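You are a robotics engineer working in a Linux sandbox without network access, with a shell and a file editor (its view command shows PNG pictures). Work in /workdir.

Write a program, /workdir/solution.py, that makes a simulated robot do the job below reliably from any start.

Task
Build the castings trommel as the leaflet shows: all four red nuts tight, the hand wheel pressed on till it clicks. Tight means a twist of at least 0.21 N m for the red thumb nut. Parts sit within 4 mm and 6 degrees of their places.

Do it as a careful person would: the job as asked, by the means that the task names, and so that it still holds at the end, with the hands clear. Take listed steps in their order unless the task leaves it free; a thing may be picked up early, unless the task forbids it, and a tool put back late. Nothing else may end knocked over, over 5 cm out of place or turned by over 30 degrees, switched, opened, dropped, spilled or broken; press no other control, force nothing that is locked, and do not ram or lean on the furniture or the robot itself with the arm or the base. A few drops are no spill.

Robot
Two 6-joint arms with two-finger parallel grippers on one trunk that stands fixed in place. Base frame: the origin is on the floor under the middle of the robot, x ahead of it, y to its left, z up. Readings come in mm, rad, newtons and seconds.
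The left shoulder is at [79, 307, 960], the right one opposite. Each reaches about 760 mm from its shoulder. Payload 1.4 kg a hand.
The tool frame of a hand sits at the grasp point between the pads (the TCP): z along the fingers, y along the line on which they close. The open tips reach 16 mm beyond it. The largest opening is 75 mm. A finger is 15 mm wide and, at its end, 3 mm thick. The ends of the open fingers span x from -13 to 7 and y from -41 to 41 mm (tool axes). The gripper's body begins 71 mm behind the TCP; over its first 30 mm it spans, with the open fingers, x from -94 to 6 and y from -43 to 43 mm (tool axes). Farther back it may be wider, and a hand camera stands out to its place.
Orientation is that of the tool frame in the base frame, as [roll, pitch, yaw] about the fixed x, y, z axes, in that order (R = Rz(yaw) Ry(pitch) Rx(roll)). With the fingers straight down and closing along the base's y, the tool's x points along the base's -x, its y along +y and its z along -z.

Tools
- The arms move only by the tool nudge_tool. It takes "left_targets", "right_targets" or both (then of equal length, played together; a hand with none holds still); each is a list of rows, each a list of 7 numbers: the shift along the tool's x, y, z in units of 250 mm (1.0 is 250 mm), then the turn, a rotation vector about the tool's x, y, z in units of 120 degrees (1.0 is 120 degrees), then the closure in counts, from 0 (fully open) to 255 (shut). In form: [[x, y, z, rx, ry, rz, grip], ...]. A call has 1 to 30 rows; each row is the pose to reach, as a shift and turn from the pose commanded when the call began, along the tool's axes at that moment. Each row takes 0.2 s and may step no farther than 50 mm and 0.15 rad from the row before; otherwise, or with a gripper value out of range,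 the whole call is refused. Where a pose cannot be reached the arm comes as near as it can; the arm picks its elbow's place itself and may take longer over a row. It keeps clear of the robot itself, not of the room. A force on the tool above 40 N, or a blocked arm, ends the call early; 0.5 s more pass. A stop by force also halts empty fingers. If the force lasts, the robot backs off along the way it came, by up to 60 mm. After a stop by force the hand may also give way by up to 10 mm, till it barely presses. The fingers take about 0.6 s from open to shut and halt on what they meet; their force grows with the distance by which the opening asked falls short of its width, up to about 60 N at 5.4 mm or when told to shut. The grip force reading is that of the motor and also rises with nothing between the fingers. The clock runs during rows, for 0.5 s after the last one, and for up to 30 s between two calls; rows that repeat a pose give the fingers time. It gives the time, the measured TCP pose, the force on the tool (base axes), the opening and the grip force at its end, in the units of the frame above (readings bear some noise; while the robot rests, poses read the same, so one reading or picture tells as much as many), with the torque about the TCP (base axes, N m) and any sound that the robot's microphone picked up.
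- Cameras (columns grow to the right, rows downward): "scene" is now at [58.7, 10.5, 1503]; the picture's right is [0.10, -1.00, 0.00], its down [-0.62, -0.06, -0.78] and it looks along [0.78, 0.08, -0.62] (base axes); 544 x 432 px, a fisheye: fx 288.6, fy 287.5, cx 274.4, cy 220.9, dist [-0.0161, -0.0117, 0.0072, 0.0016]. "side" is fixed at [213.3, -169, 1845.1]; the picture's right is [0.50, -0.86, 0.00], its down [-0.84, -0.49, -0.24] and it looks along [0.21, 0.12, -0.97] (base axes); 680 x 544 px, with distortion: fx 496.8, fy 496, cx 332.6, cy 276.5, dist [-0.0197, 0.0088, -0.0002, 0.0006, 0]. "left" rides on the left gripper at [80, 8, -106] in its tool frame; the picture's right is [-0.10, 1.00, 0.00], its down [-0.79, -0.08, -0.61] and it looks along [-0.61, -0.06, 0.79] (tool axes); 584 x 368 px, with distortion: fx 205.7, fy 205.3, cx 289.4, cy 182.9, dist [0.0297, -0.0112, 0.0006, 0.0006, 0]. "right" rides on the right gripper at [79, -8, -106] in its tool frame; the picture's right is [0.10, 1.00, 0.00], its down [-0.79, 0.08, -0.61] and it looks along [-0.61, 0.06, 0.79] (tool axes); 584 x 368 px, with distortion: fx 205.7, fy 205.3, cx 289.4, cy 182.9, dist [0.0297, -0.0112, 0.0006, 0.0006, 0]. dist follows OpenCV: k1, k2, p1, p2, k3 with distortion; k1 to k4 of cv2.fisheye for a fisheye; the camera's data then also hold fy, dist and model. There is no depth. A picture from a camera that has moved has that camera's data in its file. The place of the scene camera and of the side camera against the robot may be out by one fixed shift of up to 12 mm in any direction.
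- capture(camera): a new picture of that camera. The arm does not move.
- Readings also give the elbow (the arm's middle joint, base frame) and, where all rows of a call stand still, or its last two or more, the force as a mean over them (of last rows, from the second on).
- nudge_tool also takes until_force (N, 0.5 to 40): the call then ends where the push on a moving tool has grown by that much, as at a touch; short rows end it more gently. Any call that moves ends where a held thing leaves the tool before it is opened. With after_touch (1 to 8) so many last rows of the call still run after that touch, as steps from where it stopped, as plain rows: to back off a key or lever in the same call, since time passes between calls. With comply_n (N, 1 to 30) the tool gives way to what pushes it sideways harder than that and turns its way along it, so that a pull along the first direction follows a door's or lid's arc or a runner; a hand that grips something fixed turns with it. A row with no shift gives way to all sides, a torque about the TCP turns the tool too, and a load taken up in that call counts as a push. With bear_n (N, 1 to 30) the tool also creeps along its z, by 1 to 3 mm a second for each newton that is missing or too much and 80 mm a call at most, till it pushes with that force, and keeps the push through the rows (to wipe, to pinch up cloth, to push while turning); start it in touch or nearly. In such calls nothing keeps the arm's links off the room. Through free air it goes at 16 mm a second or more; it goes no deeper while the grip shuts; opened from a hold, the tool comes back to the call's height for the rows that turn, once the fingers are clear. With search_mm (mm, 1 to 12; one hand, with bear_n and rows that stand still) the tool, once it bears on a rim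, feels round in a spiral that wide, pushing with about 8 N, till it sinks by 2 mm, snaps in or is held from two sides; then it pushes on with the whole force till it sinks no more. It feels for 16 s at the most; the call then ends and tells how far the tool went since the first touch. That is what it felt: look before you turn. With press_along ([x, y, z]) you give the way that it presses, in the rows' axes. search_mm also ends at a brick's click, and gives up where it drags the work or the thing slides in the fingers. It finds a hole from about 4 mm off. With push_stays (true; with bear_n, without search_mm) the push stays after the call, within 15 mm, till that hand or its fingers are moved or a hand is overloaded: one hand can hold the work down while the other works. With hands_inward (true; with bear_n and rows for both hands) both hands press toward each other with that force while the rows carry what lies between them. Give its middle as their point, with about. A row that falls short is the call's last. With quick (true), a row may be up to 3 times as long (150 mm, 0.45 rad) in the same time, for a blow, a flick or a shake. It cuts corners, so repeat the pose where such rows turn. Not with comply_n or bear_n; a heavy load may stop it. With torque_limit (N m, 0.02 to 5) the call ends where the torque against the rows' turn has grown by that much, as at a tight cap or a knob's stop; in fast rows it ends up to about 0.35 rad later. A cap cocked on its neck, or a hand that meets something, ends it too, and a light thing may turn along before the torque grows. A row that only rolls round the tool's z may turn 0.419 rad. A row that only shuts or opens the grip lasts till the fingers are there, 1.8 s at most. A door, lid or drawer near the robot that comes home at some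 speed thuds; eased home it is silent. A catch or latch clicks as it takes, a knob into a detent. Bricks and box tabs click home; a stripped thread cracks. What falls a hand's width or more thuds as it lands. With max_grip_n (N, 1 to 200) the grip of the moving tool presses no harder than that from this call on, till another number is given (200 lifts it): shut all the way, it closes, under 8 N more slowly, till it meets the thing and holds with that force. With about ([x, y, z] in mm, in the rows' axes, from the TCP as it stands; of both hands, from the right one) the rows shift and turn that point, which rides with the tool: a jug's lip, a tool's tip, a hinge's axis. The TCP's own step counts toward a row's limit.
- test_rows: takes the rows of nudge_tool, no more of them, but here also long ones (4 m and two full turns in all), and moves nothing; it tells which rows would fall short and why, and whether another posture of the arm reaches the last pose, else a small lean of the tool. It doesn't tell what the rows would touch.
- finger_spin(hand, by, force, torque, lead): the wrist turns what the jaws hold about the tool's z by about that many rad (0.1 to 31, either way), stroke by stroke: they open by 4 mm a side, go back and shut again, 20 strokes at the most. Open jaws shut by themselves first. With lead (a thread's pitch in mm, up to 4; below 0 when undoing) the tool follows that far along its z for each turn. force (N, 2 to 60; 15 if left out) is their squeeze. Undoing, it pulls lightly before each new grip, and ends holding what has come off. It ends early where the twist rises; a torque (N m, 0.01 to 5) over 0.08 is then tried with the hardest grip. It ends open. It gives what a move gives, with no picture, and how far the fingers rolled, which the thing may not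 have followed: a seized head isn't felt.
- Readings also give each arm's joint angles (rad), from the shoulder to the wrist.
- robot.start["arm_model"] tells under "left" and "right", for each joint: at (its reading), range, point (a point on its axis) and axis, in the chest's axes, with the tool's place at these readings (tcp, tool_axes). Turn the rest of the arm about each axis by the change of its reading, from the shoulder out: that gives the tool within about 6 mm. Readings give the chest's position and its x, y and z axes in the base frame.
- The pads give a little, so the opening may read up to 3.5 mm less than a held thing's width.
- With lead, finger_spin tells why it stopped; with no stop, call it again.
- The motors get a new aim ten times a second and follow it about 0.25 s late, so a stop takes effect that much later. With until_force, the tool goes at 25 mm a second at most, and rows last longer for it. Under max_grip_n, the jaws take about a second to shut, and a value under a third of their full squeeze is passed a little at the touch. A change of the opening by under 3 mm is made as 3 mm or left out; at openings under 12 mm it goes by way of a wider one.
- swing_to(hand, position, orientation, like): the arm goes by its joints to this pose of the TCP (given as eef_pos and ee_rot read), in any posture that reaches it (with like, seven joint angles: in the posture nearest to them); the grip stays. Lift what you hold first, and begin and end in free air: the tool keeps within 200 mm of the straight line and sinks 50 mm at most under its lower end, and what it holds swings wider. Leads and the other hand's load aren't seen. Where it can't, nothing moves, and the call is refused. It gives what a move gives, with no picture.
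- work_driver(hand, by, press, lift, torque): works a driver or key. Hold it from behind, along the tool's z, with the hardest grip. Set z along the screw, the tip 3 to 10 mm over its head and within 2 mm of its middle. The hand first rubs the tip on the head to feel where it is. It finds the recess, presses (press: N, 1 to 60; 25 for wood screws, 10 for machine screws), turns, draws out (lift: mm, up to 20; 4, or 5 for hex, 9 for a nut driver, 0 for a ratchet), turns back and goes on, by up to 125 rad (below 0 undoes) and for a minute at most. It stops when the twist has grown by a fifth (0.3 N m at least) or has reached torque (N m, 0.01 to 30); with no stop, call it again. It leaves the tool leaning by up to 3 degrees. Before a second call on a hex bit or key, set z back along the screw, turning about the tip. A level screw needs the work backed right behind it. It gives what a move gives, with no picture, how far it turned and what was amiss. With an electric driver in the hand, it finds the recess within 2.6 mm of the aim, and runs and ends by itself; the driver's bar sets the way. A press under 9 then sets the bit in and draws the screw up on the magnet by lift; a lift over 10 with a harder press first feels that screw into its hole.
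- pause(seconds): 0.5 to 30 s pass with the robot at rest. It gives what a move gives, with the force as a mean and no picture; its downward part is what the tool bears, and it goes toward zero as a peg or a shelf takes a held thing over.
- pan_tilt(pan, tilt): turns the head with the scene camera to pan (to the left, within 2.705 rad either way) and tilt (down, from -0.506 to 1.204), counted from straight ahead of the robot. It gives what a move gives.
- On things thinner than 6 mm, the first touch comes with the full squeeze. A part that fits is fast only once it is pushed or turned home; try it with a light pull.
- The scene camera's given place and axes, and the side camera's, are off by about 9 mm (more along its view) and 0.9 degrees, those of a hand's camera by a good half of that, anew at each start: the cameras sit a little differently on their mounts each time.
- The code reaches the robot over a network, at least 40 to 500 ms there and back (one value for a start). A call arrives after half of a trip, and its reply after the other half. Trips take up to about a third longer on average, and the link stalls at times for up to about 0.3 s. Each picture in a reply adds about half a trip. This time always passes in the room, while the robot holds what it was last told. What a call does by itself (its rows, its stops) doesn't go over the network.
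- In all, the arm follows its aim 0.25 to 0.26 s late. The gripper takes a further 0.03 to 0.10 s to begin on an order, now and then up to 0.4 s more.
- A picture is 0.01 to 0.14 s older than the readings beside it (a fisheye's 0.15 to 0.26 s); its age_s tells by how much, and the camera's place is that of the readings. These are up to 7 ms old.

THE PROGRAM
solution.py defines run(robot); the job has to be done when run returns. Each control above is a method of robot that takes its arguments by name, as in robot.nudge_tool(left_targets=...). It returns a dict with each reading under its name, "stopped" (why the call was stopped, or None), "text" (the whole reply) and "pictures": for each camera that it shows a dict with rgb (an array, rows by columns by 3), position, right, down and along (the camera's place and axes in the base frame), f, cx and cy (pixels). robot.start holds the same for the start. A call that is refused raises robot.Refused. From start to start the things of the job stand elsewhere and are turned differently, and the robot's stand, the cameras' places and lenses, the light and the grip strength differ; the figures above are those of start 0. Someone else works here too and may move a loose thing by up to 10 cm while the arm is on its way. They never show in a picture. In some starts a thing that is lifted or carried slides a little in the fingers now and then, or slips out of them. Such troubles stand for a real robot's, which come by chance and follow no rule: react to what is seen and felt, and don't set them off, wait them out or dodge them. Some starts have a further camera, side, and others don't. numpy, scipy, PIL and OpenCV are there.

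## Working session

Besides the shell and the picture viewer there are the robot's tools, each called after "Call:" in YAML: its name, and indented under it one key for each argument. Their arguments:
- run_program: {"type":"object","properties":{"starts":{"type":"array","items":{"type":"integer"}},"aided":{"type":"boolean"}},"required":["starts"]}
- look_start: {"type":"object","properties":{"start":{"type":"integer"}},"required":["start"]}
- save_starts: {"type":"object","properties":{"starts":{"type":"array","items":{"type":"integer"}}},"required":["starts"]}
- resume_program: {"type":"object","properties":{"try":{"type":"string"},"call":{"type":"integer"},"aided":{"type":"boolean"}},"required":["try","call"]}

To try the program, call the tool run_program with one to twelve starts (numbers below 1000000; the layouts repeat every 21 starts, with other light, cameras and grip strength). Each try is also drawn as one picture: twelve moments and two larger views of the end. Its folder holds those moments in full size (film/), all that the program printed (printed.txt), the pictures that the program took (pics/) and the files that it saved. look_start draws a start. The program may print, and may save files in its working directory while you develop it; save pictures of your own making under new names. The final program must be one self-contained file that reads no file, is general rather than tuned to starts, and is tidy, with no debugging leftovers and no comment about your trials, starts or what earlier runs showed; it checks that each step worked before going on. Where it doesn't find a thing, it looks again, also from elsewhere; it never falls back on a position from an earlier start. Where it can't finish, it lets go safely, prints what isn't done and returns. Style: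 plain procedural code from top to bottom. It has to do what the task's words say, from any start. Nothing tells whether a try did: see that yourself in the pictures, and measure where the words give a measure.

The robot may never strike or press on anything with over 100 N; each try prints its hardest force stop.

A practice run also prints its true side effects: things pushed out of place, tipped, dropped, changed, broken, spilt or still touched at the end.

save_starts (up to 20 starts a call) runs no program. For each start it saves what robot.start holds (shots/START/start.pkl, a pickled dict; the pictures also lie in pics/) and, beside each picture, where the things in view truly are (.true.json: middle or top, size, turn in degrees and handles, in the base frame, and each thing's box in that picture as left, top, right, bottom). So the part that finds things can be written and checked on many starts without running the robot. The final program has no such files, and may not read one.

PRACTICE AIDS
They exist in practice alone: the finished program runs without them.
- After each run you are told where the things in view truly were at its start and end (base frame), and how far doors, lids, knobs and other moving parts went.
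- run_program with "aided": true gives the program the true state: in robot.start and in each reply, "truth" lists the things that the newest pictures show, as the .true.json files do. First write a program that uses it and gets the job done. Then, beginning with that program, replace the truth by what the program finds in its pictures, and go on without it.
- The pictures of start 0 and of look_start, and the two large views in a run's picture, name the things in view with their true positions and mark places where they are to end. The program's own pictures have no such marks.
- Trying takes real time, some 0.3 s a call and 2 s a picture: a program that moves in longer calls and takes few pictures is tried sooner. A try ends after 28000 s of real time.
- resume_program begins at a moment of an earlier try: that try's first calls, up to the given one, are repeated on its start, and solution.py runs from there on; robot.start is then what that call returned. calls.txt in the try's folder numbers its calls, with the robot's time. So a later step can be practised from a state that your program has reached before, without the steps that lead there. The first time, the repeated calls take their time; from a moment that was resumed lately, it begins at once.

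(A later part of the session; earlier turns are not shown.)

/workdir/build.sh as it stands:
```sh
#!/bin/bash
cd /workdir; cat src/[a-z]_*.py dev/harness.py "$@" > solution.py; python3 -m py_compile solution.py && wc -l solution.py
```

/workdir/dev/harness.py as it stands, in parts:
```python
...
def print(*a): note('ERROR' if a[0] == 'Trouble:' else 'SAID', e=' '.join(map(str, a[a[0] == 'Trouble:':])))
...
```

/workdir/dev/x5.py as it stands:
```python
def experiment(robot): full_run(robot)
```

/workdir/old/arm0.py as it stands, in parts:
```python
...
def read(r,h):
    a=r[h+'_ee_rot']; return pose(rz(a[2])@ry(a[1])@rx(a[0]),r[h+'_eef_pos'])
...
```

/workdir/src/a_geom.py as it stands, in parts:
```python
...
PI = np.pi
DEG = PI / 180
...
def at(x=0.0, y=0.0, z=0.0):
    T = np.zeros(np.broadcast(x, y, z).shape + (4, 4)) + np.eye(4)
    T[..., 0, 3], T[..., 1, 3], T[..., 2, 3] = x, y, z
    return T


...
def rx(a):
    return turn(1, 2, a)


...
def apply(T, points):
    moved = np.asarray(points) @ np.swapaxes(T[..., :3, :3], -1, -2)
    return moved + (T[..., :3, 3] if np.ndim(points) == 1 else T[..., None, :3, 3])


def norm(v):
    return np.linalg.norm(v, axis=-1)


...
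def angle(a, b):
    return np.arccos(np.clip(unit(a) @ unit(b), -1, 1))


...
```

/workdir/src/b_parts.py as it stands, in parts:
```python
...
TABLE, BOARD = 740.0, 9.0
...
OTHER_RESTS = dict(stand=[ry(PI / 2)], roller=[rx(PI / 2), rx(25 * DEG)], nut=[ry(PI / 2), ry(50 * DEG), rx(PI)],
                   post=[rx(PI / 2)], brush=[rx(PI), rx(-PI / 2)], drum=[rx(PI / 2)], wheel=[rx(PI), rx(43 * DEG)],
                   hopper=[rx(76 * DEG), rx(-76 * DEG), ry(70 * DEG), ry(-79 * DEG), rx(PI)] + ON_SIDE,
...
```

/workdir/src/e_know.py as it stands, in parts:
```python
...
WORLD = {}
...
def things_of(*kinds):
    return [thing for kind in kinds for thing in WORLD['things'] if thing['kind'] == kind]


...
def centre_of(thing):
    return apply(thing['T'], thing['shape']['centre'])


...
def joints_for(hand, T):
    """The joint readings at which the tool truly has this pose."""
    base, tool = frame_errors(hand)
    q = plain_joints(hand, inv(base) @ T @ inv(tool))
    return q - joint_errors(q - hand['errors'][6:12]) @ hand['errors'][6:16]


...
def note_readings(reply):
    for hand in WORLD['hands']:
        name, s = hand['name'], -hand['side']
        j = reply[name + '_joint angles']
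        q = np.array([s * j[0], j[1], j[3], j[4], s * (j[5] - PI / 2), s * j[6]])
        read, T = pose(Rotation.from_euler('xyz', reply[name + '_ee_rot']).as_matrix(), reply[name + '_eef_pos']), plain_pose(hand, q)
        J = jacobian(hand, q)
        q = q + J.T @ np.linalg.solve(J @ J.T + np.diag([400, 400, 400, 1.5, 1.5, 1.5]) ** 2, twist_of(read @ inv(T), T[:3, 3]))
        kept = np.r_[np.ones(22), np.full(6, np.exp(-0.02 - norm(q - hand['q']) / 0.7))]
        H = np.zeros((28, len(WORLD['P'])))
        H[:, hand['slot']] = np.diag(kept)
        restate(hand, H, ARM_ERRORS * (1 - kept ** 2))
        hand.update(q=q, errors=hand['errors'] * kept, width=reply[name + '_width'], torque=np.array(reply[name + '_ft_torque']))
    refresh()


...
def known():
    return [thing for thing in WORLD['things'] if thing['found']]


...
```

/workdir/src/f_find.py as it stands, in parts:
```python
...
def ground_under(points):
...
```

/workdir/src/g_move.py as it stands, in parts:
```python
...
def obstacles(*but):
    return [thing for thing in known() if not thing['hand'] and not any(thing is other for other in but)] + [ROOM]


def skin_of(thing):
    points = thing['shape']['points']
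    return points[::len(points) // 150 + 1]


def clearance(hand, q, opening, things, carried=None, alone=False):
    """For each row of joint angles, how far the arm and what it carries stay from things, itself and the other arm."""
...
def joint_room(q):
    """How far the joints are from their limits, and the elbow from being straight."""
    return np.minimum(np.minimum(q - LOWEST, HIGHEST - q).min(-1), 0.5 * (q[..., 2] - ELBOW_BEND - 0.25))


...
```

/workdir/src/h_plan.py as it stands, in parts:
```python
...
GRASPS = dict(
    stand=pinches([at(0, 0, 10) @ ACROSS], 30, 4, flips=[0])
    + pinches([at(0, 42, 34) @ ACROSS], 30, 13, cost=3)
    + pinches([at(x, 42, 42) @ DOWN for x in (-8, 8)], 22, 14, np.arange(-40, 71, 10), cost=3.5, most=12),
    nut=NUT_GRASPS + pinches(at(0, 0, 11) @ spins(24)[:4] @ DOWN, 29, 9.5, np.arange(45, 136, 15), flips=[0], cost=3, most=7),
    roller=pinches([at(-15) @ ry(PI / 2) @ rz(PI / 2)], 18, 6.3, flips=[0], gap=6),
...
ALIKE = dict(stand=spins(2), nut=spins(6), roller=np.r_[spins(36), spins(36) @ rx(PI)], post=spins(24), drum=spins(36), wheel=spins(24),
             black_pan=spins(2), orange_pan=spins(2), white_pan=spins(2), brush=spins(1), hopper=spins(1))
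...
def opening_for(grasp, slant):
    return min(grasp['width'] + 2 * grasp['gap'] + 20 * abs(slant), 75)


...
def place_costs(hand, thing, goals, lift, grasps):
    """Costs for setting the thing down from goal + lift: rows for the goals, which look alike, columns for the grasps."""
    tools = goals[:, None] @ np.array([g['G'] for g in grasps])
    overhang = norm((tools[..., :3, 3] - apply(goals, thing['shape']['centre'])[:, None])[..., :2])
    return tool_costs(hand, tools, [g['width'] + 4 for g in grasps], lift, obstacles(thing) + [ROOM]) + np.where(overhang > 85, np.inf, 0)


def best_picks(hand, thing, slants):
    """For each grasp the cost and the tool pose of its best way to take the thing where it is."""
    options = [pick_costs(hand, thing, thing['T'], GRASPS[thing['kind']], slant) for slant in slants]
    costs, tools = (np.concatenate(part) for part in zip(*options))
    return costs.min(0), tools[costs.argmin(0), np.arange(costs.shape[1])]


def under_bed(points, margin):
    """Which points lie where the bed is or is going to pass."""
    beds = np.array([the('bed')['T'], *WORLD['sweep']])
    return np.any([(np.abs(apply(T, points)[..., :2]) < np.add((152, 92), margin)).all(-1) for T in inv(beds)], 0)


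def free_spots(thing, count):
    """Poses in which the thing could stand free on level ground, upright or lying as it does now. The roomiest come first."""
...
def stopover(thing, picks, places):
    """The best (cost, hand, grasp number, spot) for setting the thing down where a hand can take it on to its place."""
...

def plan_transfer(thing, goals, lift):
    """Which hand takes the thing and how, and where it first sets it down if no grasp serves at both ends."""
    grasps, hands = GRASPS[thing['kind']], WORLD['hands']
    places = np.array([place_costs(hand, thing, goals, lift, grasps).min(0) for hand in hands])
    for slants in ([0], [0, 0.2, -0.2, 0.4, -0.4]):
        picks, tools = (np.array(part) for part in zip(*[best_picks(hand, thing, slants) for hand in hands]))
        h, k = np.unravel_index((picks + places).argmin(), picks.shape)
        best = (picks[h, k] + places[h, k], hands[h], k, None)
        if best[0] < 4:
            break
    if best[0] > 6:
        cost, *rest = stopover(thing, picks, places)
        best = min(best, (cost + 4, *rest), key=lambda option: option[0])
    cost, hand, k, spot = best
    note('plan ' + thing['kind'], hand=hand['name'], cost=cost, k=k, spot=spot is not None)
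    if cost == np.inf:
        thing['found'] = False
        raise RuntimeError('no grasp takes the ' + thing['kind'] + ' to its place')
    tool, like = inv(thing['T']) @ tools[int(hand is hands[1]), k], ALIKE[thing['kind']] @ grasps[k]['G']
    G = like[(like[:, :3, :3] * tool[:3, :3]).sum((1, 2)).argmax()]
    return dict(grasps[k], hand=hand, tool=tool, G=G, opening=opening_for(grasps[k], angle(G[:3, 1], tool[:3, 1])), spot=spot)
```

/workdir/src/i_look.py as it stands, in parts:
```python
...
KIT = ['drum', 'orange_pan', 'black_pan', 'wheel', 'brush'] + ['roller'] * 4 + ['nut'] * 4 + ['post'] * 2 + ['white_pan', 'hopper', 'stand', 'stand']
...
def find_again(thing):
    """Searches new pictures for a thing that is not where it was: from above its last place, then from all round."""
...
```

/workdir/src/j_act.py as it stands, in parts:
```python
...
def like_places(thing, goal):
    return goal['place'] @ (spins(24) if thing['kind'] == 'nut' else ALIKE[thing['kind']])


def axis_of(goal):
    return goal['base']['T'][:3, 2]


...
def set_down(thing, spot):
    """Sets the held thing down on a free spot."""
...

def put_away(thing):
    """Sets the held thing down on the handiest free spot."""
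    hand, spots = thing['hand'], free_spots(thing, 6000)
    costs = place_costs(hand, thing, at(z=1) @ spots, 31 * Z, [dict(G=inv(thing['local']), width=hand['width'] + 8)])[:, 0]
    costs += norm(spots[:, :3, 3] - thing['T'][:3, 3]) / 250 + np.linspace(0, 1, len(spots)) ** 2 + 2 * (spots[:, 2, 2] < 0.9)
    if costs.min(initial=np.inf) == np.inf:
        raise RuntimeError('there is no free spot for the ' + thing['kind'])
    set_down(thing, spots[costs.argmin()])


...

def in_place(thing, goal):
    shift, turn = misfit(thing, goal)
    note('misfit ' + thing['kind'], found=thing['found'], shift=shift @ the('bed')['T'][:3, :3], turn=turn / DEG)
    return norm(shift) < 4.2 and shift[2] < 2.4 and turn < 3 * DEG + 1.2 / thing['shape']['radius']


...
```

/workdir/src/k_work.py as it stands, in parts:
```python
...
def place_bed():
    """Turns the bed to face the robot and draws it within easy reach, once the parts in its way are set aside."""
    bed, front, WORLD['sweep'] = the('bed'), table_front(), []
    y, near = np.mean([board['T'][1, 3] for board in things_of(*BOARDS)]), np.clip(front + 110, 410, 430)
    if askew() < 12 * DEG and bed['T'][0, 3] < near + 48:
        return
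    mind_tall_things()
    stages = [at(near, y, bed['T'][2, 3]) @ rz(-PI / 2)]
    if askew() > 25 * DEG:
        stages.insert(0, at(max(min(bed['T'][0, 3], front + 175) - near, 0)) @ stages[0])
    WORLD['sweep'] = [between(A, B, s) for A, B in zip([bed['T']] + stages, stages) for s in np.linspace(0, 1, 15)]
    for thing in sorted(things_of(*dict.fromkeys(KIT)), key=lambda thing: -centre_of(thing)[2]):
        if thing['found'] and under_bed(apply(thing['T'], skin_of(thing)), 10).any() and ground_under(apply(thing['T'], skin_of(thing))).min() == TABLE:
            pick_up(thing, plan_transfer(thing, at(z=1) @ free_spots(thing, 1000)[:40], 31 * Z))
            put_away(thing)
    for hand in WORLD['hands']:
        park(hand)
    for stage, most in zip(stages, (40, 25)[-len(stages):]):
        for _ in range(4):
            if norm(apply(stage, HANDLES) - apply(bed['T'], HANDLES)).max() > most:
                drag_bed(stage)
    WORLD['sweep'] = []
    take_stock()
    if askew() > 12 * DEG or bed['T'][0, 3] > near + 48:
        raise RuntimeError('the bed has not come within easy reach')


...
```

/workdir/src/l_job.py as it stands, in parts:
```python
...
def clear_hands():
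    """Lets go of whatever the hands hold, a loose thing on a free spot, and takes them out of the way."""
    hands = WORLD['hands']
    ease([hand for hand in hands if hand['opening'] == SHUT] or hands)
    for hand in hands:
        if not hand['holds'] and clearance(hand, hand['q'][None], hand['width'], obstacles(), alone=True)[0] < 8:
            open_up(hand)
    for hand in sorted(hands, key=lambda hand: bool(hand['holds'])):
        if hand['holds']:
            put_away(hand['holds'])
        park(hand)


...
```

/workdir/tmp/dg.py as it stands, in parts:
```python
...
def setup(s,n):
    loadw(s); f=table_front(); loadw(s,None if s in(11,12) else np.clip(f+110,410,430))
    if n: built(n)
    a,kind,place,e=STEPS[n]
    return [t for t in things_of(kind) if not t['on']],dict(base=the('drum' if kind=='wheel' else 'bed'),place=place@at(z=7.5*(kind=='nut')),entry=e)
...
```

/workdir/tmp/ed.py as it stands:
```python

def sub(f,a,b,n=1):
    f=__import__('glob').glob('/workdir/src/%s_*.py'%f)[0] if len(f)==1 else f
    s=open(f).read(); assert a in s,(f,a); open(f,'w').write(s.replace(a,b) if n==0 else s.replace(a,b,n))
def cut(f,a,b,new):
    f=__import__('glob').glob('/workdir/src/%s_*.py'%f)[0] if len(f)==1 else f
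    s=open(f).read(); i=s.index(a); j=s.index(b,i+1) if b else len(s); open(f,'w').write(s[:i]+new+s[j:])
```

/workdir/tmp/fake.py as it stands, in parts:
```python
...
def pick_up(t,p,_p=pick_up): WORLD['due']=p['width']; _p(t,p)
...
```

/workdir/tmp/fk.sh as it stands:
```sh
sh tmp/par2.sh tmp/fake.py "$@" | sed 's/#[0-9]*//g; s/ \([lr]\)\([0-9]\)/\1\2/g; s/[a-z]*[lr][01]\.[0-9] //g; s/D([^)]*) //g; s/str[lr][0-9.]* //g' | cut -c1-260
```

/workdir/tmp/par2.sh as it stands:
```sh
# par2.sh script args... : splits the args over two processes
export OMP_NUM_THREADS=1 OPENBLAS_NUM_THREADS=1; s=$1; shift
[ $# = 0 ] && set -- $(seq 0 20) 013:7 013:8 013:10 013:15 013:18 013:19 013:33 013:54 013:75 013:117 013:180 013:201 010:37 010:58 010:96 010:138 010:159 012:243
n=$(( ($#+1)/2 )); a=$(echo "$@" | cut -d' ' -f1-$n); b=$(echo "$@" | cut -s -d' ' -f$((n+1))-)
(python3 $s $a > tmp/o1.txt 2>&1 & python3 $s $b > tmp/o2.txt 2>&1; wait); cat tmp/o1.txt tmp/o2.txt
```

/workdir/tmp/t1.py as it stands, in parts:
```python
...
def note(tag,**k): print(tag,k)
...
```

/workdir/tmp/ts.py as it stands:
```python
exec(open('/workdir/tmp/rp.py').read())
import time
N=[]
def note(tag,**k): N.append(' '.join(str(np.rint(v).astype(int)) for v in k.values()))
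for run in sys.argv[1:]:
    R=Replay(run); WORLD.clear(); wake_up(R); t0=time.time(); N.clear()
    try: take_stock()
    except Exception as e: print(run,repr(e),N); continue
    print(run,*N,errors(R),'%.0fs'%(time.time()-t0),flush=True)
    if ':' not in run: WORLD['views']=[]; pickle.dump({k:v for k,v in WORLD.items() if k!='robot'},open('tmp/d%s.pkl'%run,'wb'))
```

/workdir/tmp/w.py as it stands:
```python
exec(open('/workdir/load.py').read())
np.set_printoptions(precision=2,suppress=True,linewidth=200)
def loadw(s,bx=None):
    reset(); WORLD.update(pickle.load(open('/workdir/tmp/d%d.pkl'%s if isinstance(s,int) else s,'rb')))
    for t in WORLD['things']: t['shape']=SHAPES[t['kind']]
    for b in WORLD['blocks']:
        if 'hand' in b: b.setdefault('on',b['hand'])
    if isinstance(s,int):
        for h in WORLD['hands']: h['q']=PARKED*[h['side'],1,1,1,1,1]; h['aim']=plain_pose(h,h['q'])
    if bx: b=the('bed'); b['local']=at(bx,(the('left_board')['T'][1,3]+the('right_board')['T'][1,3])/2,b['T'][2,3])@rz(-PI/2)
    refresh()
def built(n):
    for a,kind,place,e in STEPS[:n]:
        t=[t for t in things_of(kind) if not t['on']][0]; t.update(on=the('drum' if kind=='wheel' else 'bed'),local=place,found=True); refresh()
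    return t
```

```bash
cd /workdir && export OMP_NUM_THREADS=1 OPENBLAS_NUM_THREADS=1 && cat > tmp/e1.py <<'EOF'
exec(open('/workdir/tmp/ed.py').read())
cut('h',"def plan_transfer",None,'''def handiest_spot(hand, thing, G, width):
    """A free spot within easy reach where the hand can set the thing down that it holds in this grasp."""
    spots = free_spots(thing, 6000)
    costs = place_costs(hand, thing, at(z=1) @ spots, 31 * Z, [dict(G=G, width=width + 8)])[:, 0] + 2 * (spots[:, 2, 2] < 0.9)
    costs += np.abs(norm(spots[:, :2, 3] - hand['shoulder'][:2]) - 390) / 150 + np.linspace(0, 1.4, len(spots)) ** 2
    if costs.min(initial=np.inf) == np.inf:
        raise RuntimeError('there is no free spot for the ' + thing['kind'])
    return spots[costs.argmin()]


def plan_transfer(thing, places):
    """Which hand takes the thing and how, and where it first sets it down if no grasp serves at both ends. None if it cannot be taken."""
    grasps, hands = GRASPS[thing['kind']], WORLD['hands']
    for slants in ([0], [0, 0.2, -0.2, 0.4, -0.4]):
        picks, tools = (np.array(part) for part in zip(*[best_picks(hand, thing, slants) for hand in hands]))
        h, k = np.unravel_index((picks + np.minimum(places, 30)).argmin(), picks.shape)
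        best = (picks[h, k] + places[h, k], hands[h], k, None)
        if best[0] < 4:
            break
    if picks.min() == np.inf:
        return None
    if best[0] > 6:
        cost, *rest = stopover(thing, picks, places)
        best = min(best, (cost + 4, *rest), key=lambda option: option[0])
    cost, hand, k, spot = best
    note('plan ' + thing['kind'], hand=hand['name'], cost=cost, k=k, spot=spot is not None)
    tool, like = inv(thing['T']) @ tools[int(hand is hands[1]), k], ALIKE[thing['kind']] @ grasps[k]['G']
    G = like[(like[:, :3, :3] * tool[:3, :3]).sum((1, 2)).argmax()]
    return dict(grasps[k], hand=hand, tool=tool, G=G, opening=opening_for(grasps[k], angle(G[:3, 1], tool[:3, 1])),
                spot=spot if cost < np.inf else handiest_spot(hand, thing, G, grasps[k]['width']))


def blocker_of(thing):
    """The loose part that keeps both hands from the thing."""
    for other in sorted(loose_parts(), key=lambda other: norm(centre_of(other) - centre_of(thing)))[1:7]:
        other['found'] = False
        freed = any(best_picks(hand, thing, [0])[0].min() < np.inf for hand in WORLD['hands'])
        other['found'] = True
        if freed:
            return other
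    thing['found'] = False
    raise RuntimeError('no hand can take the ' + thing['kind'])
''')
sub('h',"def under_bed","""def loose_parts():
    return [thing for thing in known() if thing['kind'] in GRASPS and not thing['on']]


def under_bed""")
cut('j',"def put_away","def in_place",'''def set_aside(thing):
    plan = plan_transfer(thing, np.full((2, len(GRASPS[thing['kind']])), np.inf))
    if not plan:
        thing['found'] = False
        raise RuntimeError('no hand can take the ' + thing['kind'] + ' out of the way')
    pick_up(thing, plan)
    set_down(thing, plan['spot'])


def fetch(thing, goal):
    """Takes the thing in a grasp with which it can go to its place, by way of a free spot if need be."""
    for _ in range(5):
        if not thing['found']:
            find_again(thing)
        goals, lift = goal['base']['T'] @ at(z=1) @ like_places(thing, goal), axis_of(goal) * (goal['entry'] + 22)
        plan = plan_transfer(thing, np.array([place_costs(hand, thing, goals, lift, GRASPS[thing['kind']]).min(0) for hand in WORLD['hands']]))
        if not plan:
            set_aside(blocker_of(thing))
            continue
        pick_up(thing, plan)
        if plan['spot'] is None:
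            return
        set_down(thing, plan['spot'])
    raise RuntimeError('the ' + thing['kind'] + ' could not be brought within reach')


''')
cut('k',"    for thing in sorted(things_of(*dict.fromkeys(KIT))","    for hand in WORLD['hands']:\n        park","""    for thing in sorted(loose_parts(), key=lambda thing: -centre_of(thing)[2]):
        skin = apply(thing['T'], skin_of(thing))
        if under_bed(skin, 10).any() and ground_under(skin).min() == TABLE:
            set_aside(thing)
""")
sub('l',"put_away(hand['holds'])","set_down(hand['holds'], handiest_spot(hand, hand['holds'], inv(hand['holds']['local']), hand['width']))")
EOF
python3 tmp/e1.py && grep -n "put_away" src/*.py; sed -n '/^def suppose/,/^$/p;/^def known/,/^$/p' src/e_know.py; ./build.sh dev/x5.py && sh tmp/fk.sh 18 20 7 10; grep "plan " /tmp/fk_start7/log.txt | head -3
```

```text
def suppose(thing, T, C, beside, on=None, kept=np.eye(6)):
    """Takes the thing to be at T, within C (in the base's axes) of its place beside a block, and to ride on a hand or the bed."""
    centre = apply(T, thing['shape']['centre'])
    H, back = sway(beside, centre) - (sway(on, centre) if on else 0), np.kron(np.eye(2), T[:3, :3].T)
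    restate(thing, back @ kept @ H, back @ C @ back.T)
    thing.update(local=inv(on['T']) @ T if on else T, on=on, hand=on if on and 'errors' in on else None, found=True)
    refresh()

def known():
    return [thing for thing in WORLD['things'] if thing['found']]

2232 solution.py
18 cpu 25 sim 1481 brur2.0 hop linf hopl8.5* 
20 cpu 22 sim 1411 
7 cpu 31 sim 1513 nut rinf stal6.0* roll3.0 roll2.6 drul4.9* 
10 cpu 22 sim 1068 nut rinf stal12.5* ERR(no hand can take the brush) ERR(no hand can take the brush) ERR(no hand can take the brush) ERR(no hand can take the brush) ERR(no hand can take the brush) 
   6     4 plan nut hand=right cost=inf k=5 spot=False
  69   134 plan stand hand=left cost=0.56 k=5 spot=False
  87   171 plan stand hand=left cost=6.04 k=1 spot=True
```

```bash
cd /workdir && export OMP_NUM_THREADS=1 OPENBLAS_NUM_THREADS=1 && cat > tmp/t1.py <<'EOF'
__name__='x'; exec(open('tmp/dg.py').read())
np.set_printoptions(precision=1)
ts,goal=setup(10,13); t=ts[0]; G=GRASPS['brush']; hand=WORLD['hands'][1]; print(t['T'].round(2))
tools=t['T']@np.array([g['G'] for g in G]); q=joints_for(hand,tools); room=joint_room(q); obs=obstacles()
for k in np.flatnonzero(room>.04):
    g=np.array([clearance(hand,q[k][None],opening_for(G[k],0),[o],alone=True)[0] for o in obs]); o=np.argsort(g)[:2]
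    print(k,G[k]['G'][:3,3],'%.0f %.2f'%(angle(tools[k][:3,2],-Z)/DEG,room[k]),[(obs[i].get('kind'),round(g[i],1).item()) for i in o])
EOF
python3 tmp/t1.py
```

```text
[[  -0.     1.     0.   636.8]
 [   1.     0.     0.  -249.2]
 [   0.     0.    -1.   765.5]
 [   0.     0.     0.     1. ]]
```

```bash
cd /workdir && export OMP_NUM_THREADS=1 OPENBLAS_NUM_THREADS=1 && cat > tmp/e1.py <<'EOF'
exec(open('/workdir/tmp/ed.py').read())
sub('b',"brush=[rx(PI), rx(-PI / 2)]","brush=[rx(-PI / 2)]")
EOF
python3 tmp/e1.py && sh tmp/par2.sh tmp/ts.py 10 14 && ./build.sh dev/x5.py && sh tmp/fk.sh 10 15 6 13; cat lg.sh
```

```text
10 [58 45] 48 52 bed -14 -5 -0d | brush s20 e1 | nut s20 e0 | white s21 e3 | stand s17 e5 25s
14 [57 46] 52 48 bed -9 -3 -0d 17s
2232 solution.py
10 cpu 26 sim 1488 nut rinf stal12.5* 
15 cpu 38 sim 1507 sta linf brur2.0 nutl8.5 drul4.6* 
6 cpu 26 sim 1483 sta linf nut rinf brur3.0 hopl7.8* 
13 cpu 33 sim 1435 sta linf brur2.5 drul4.7* 
#!/bin/bash
# lg.sh RUN START [from] [width]
awk -v f=${3:-23} '$1>=f || /Error/' /workdir/runs/$1_start$2/log.txt | grep -v '^  File\|^    \+[~^a-z]\|\.pic\|^$\|Traceback\|== ' | sed 's/| \(left\|right\) joints allow[^]]*\]//g; s/  */ /g' | cut -c1-${4:-250}
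```

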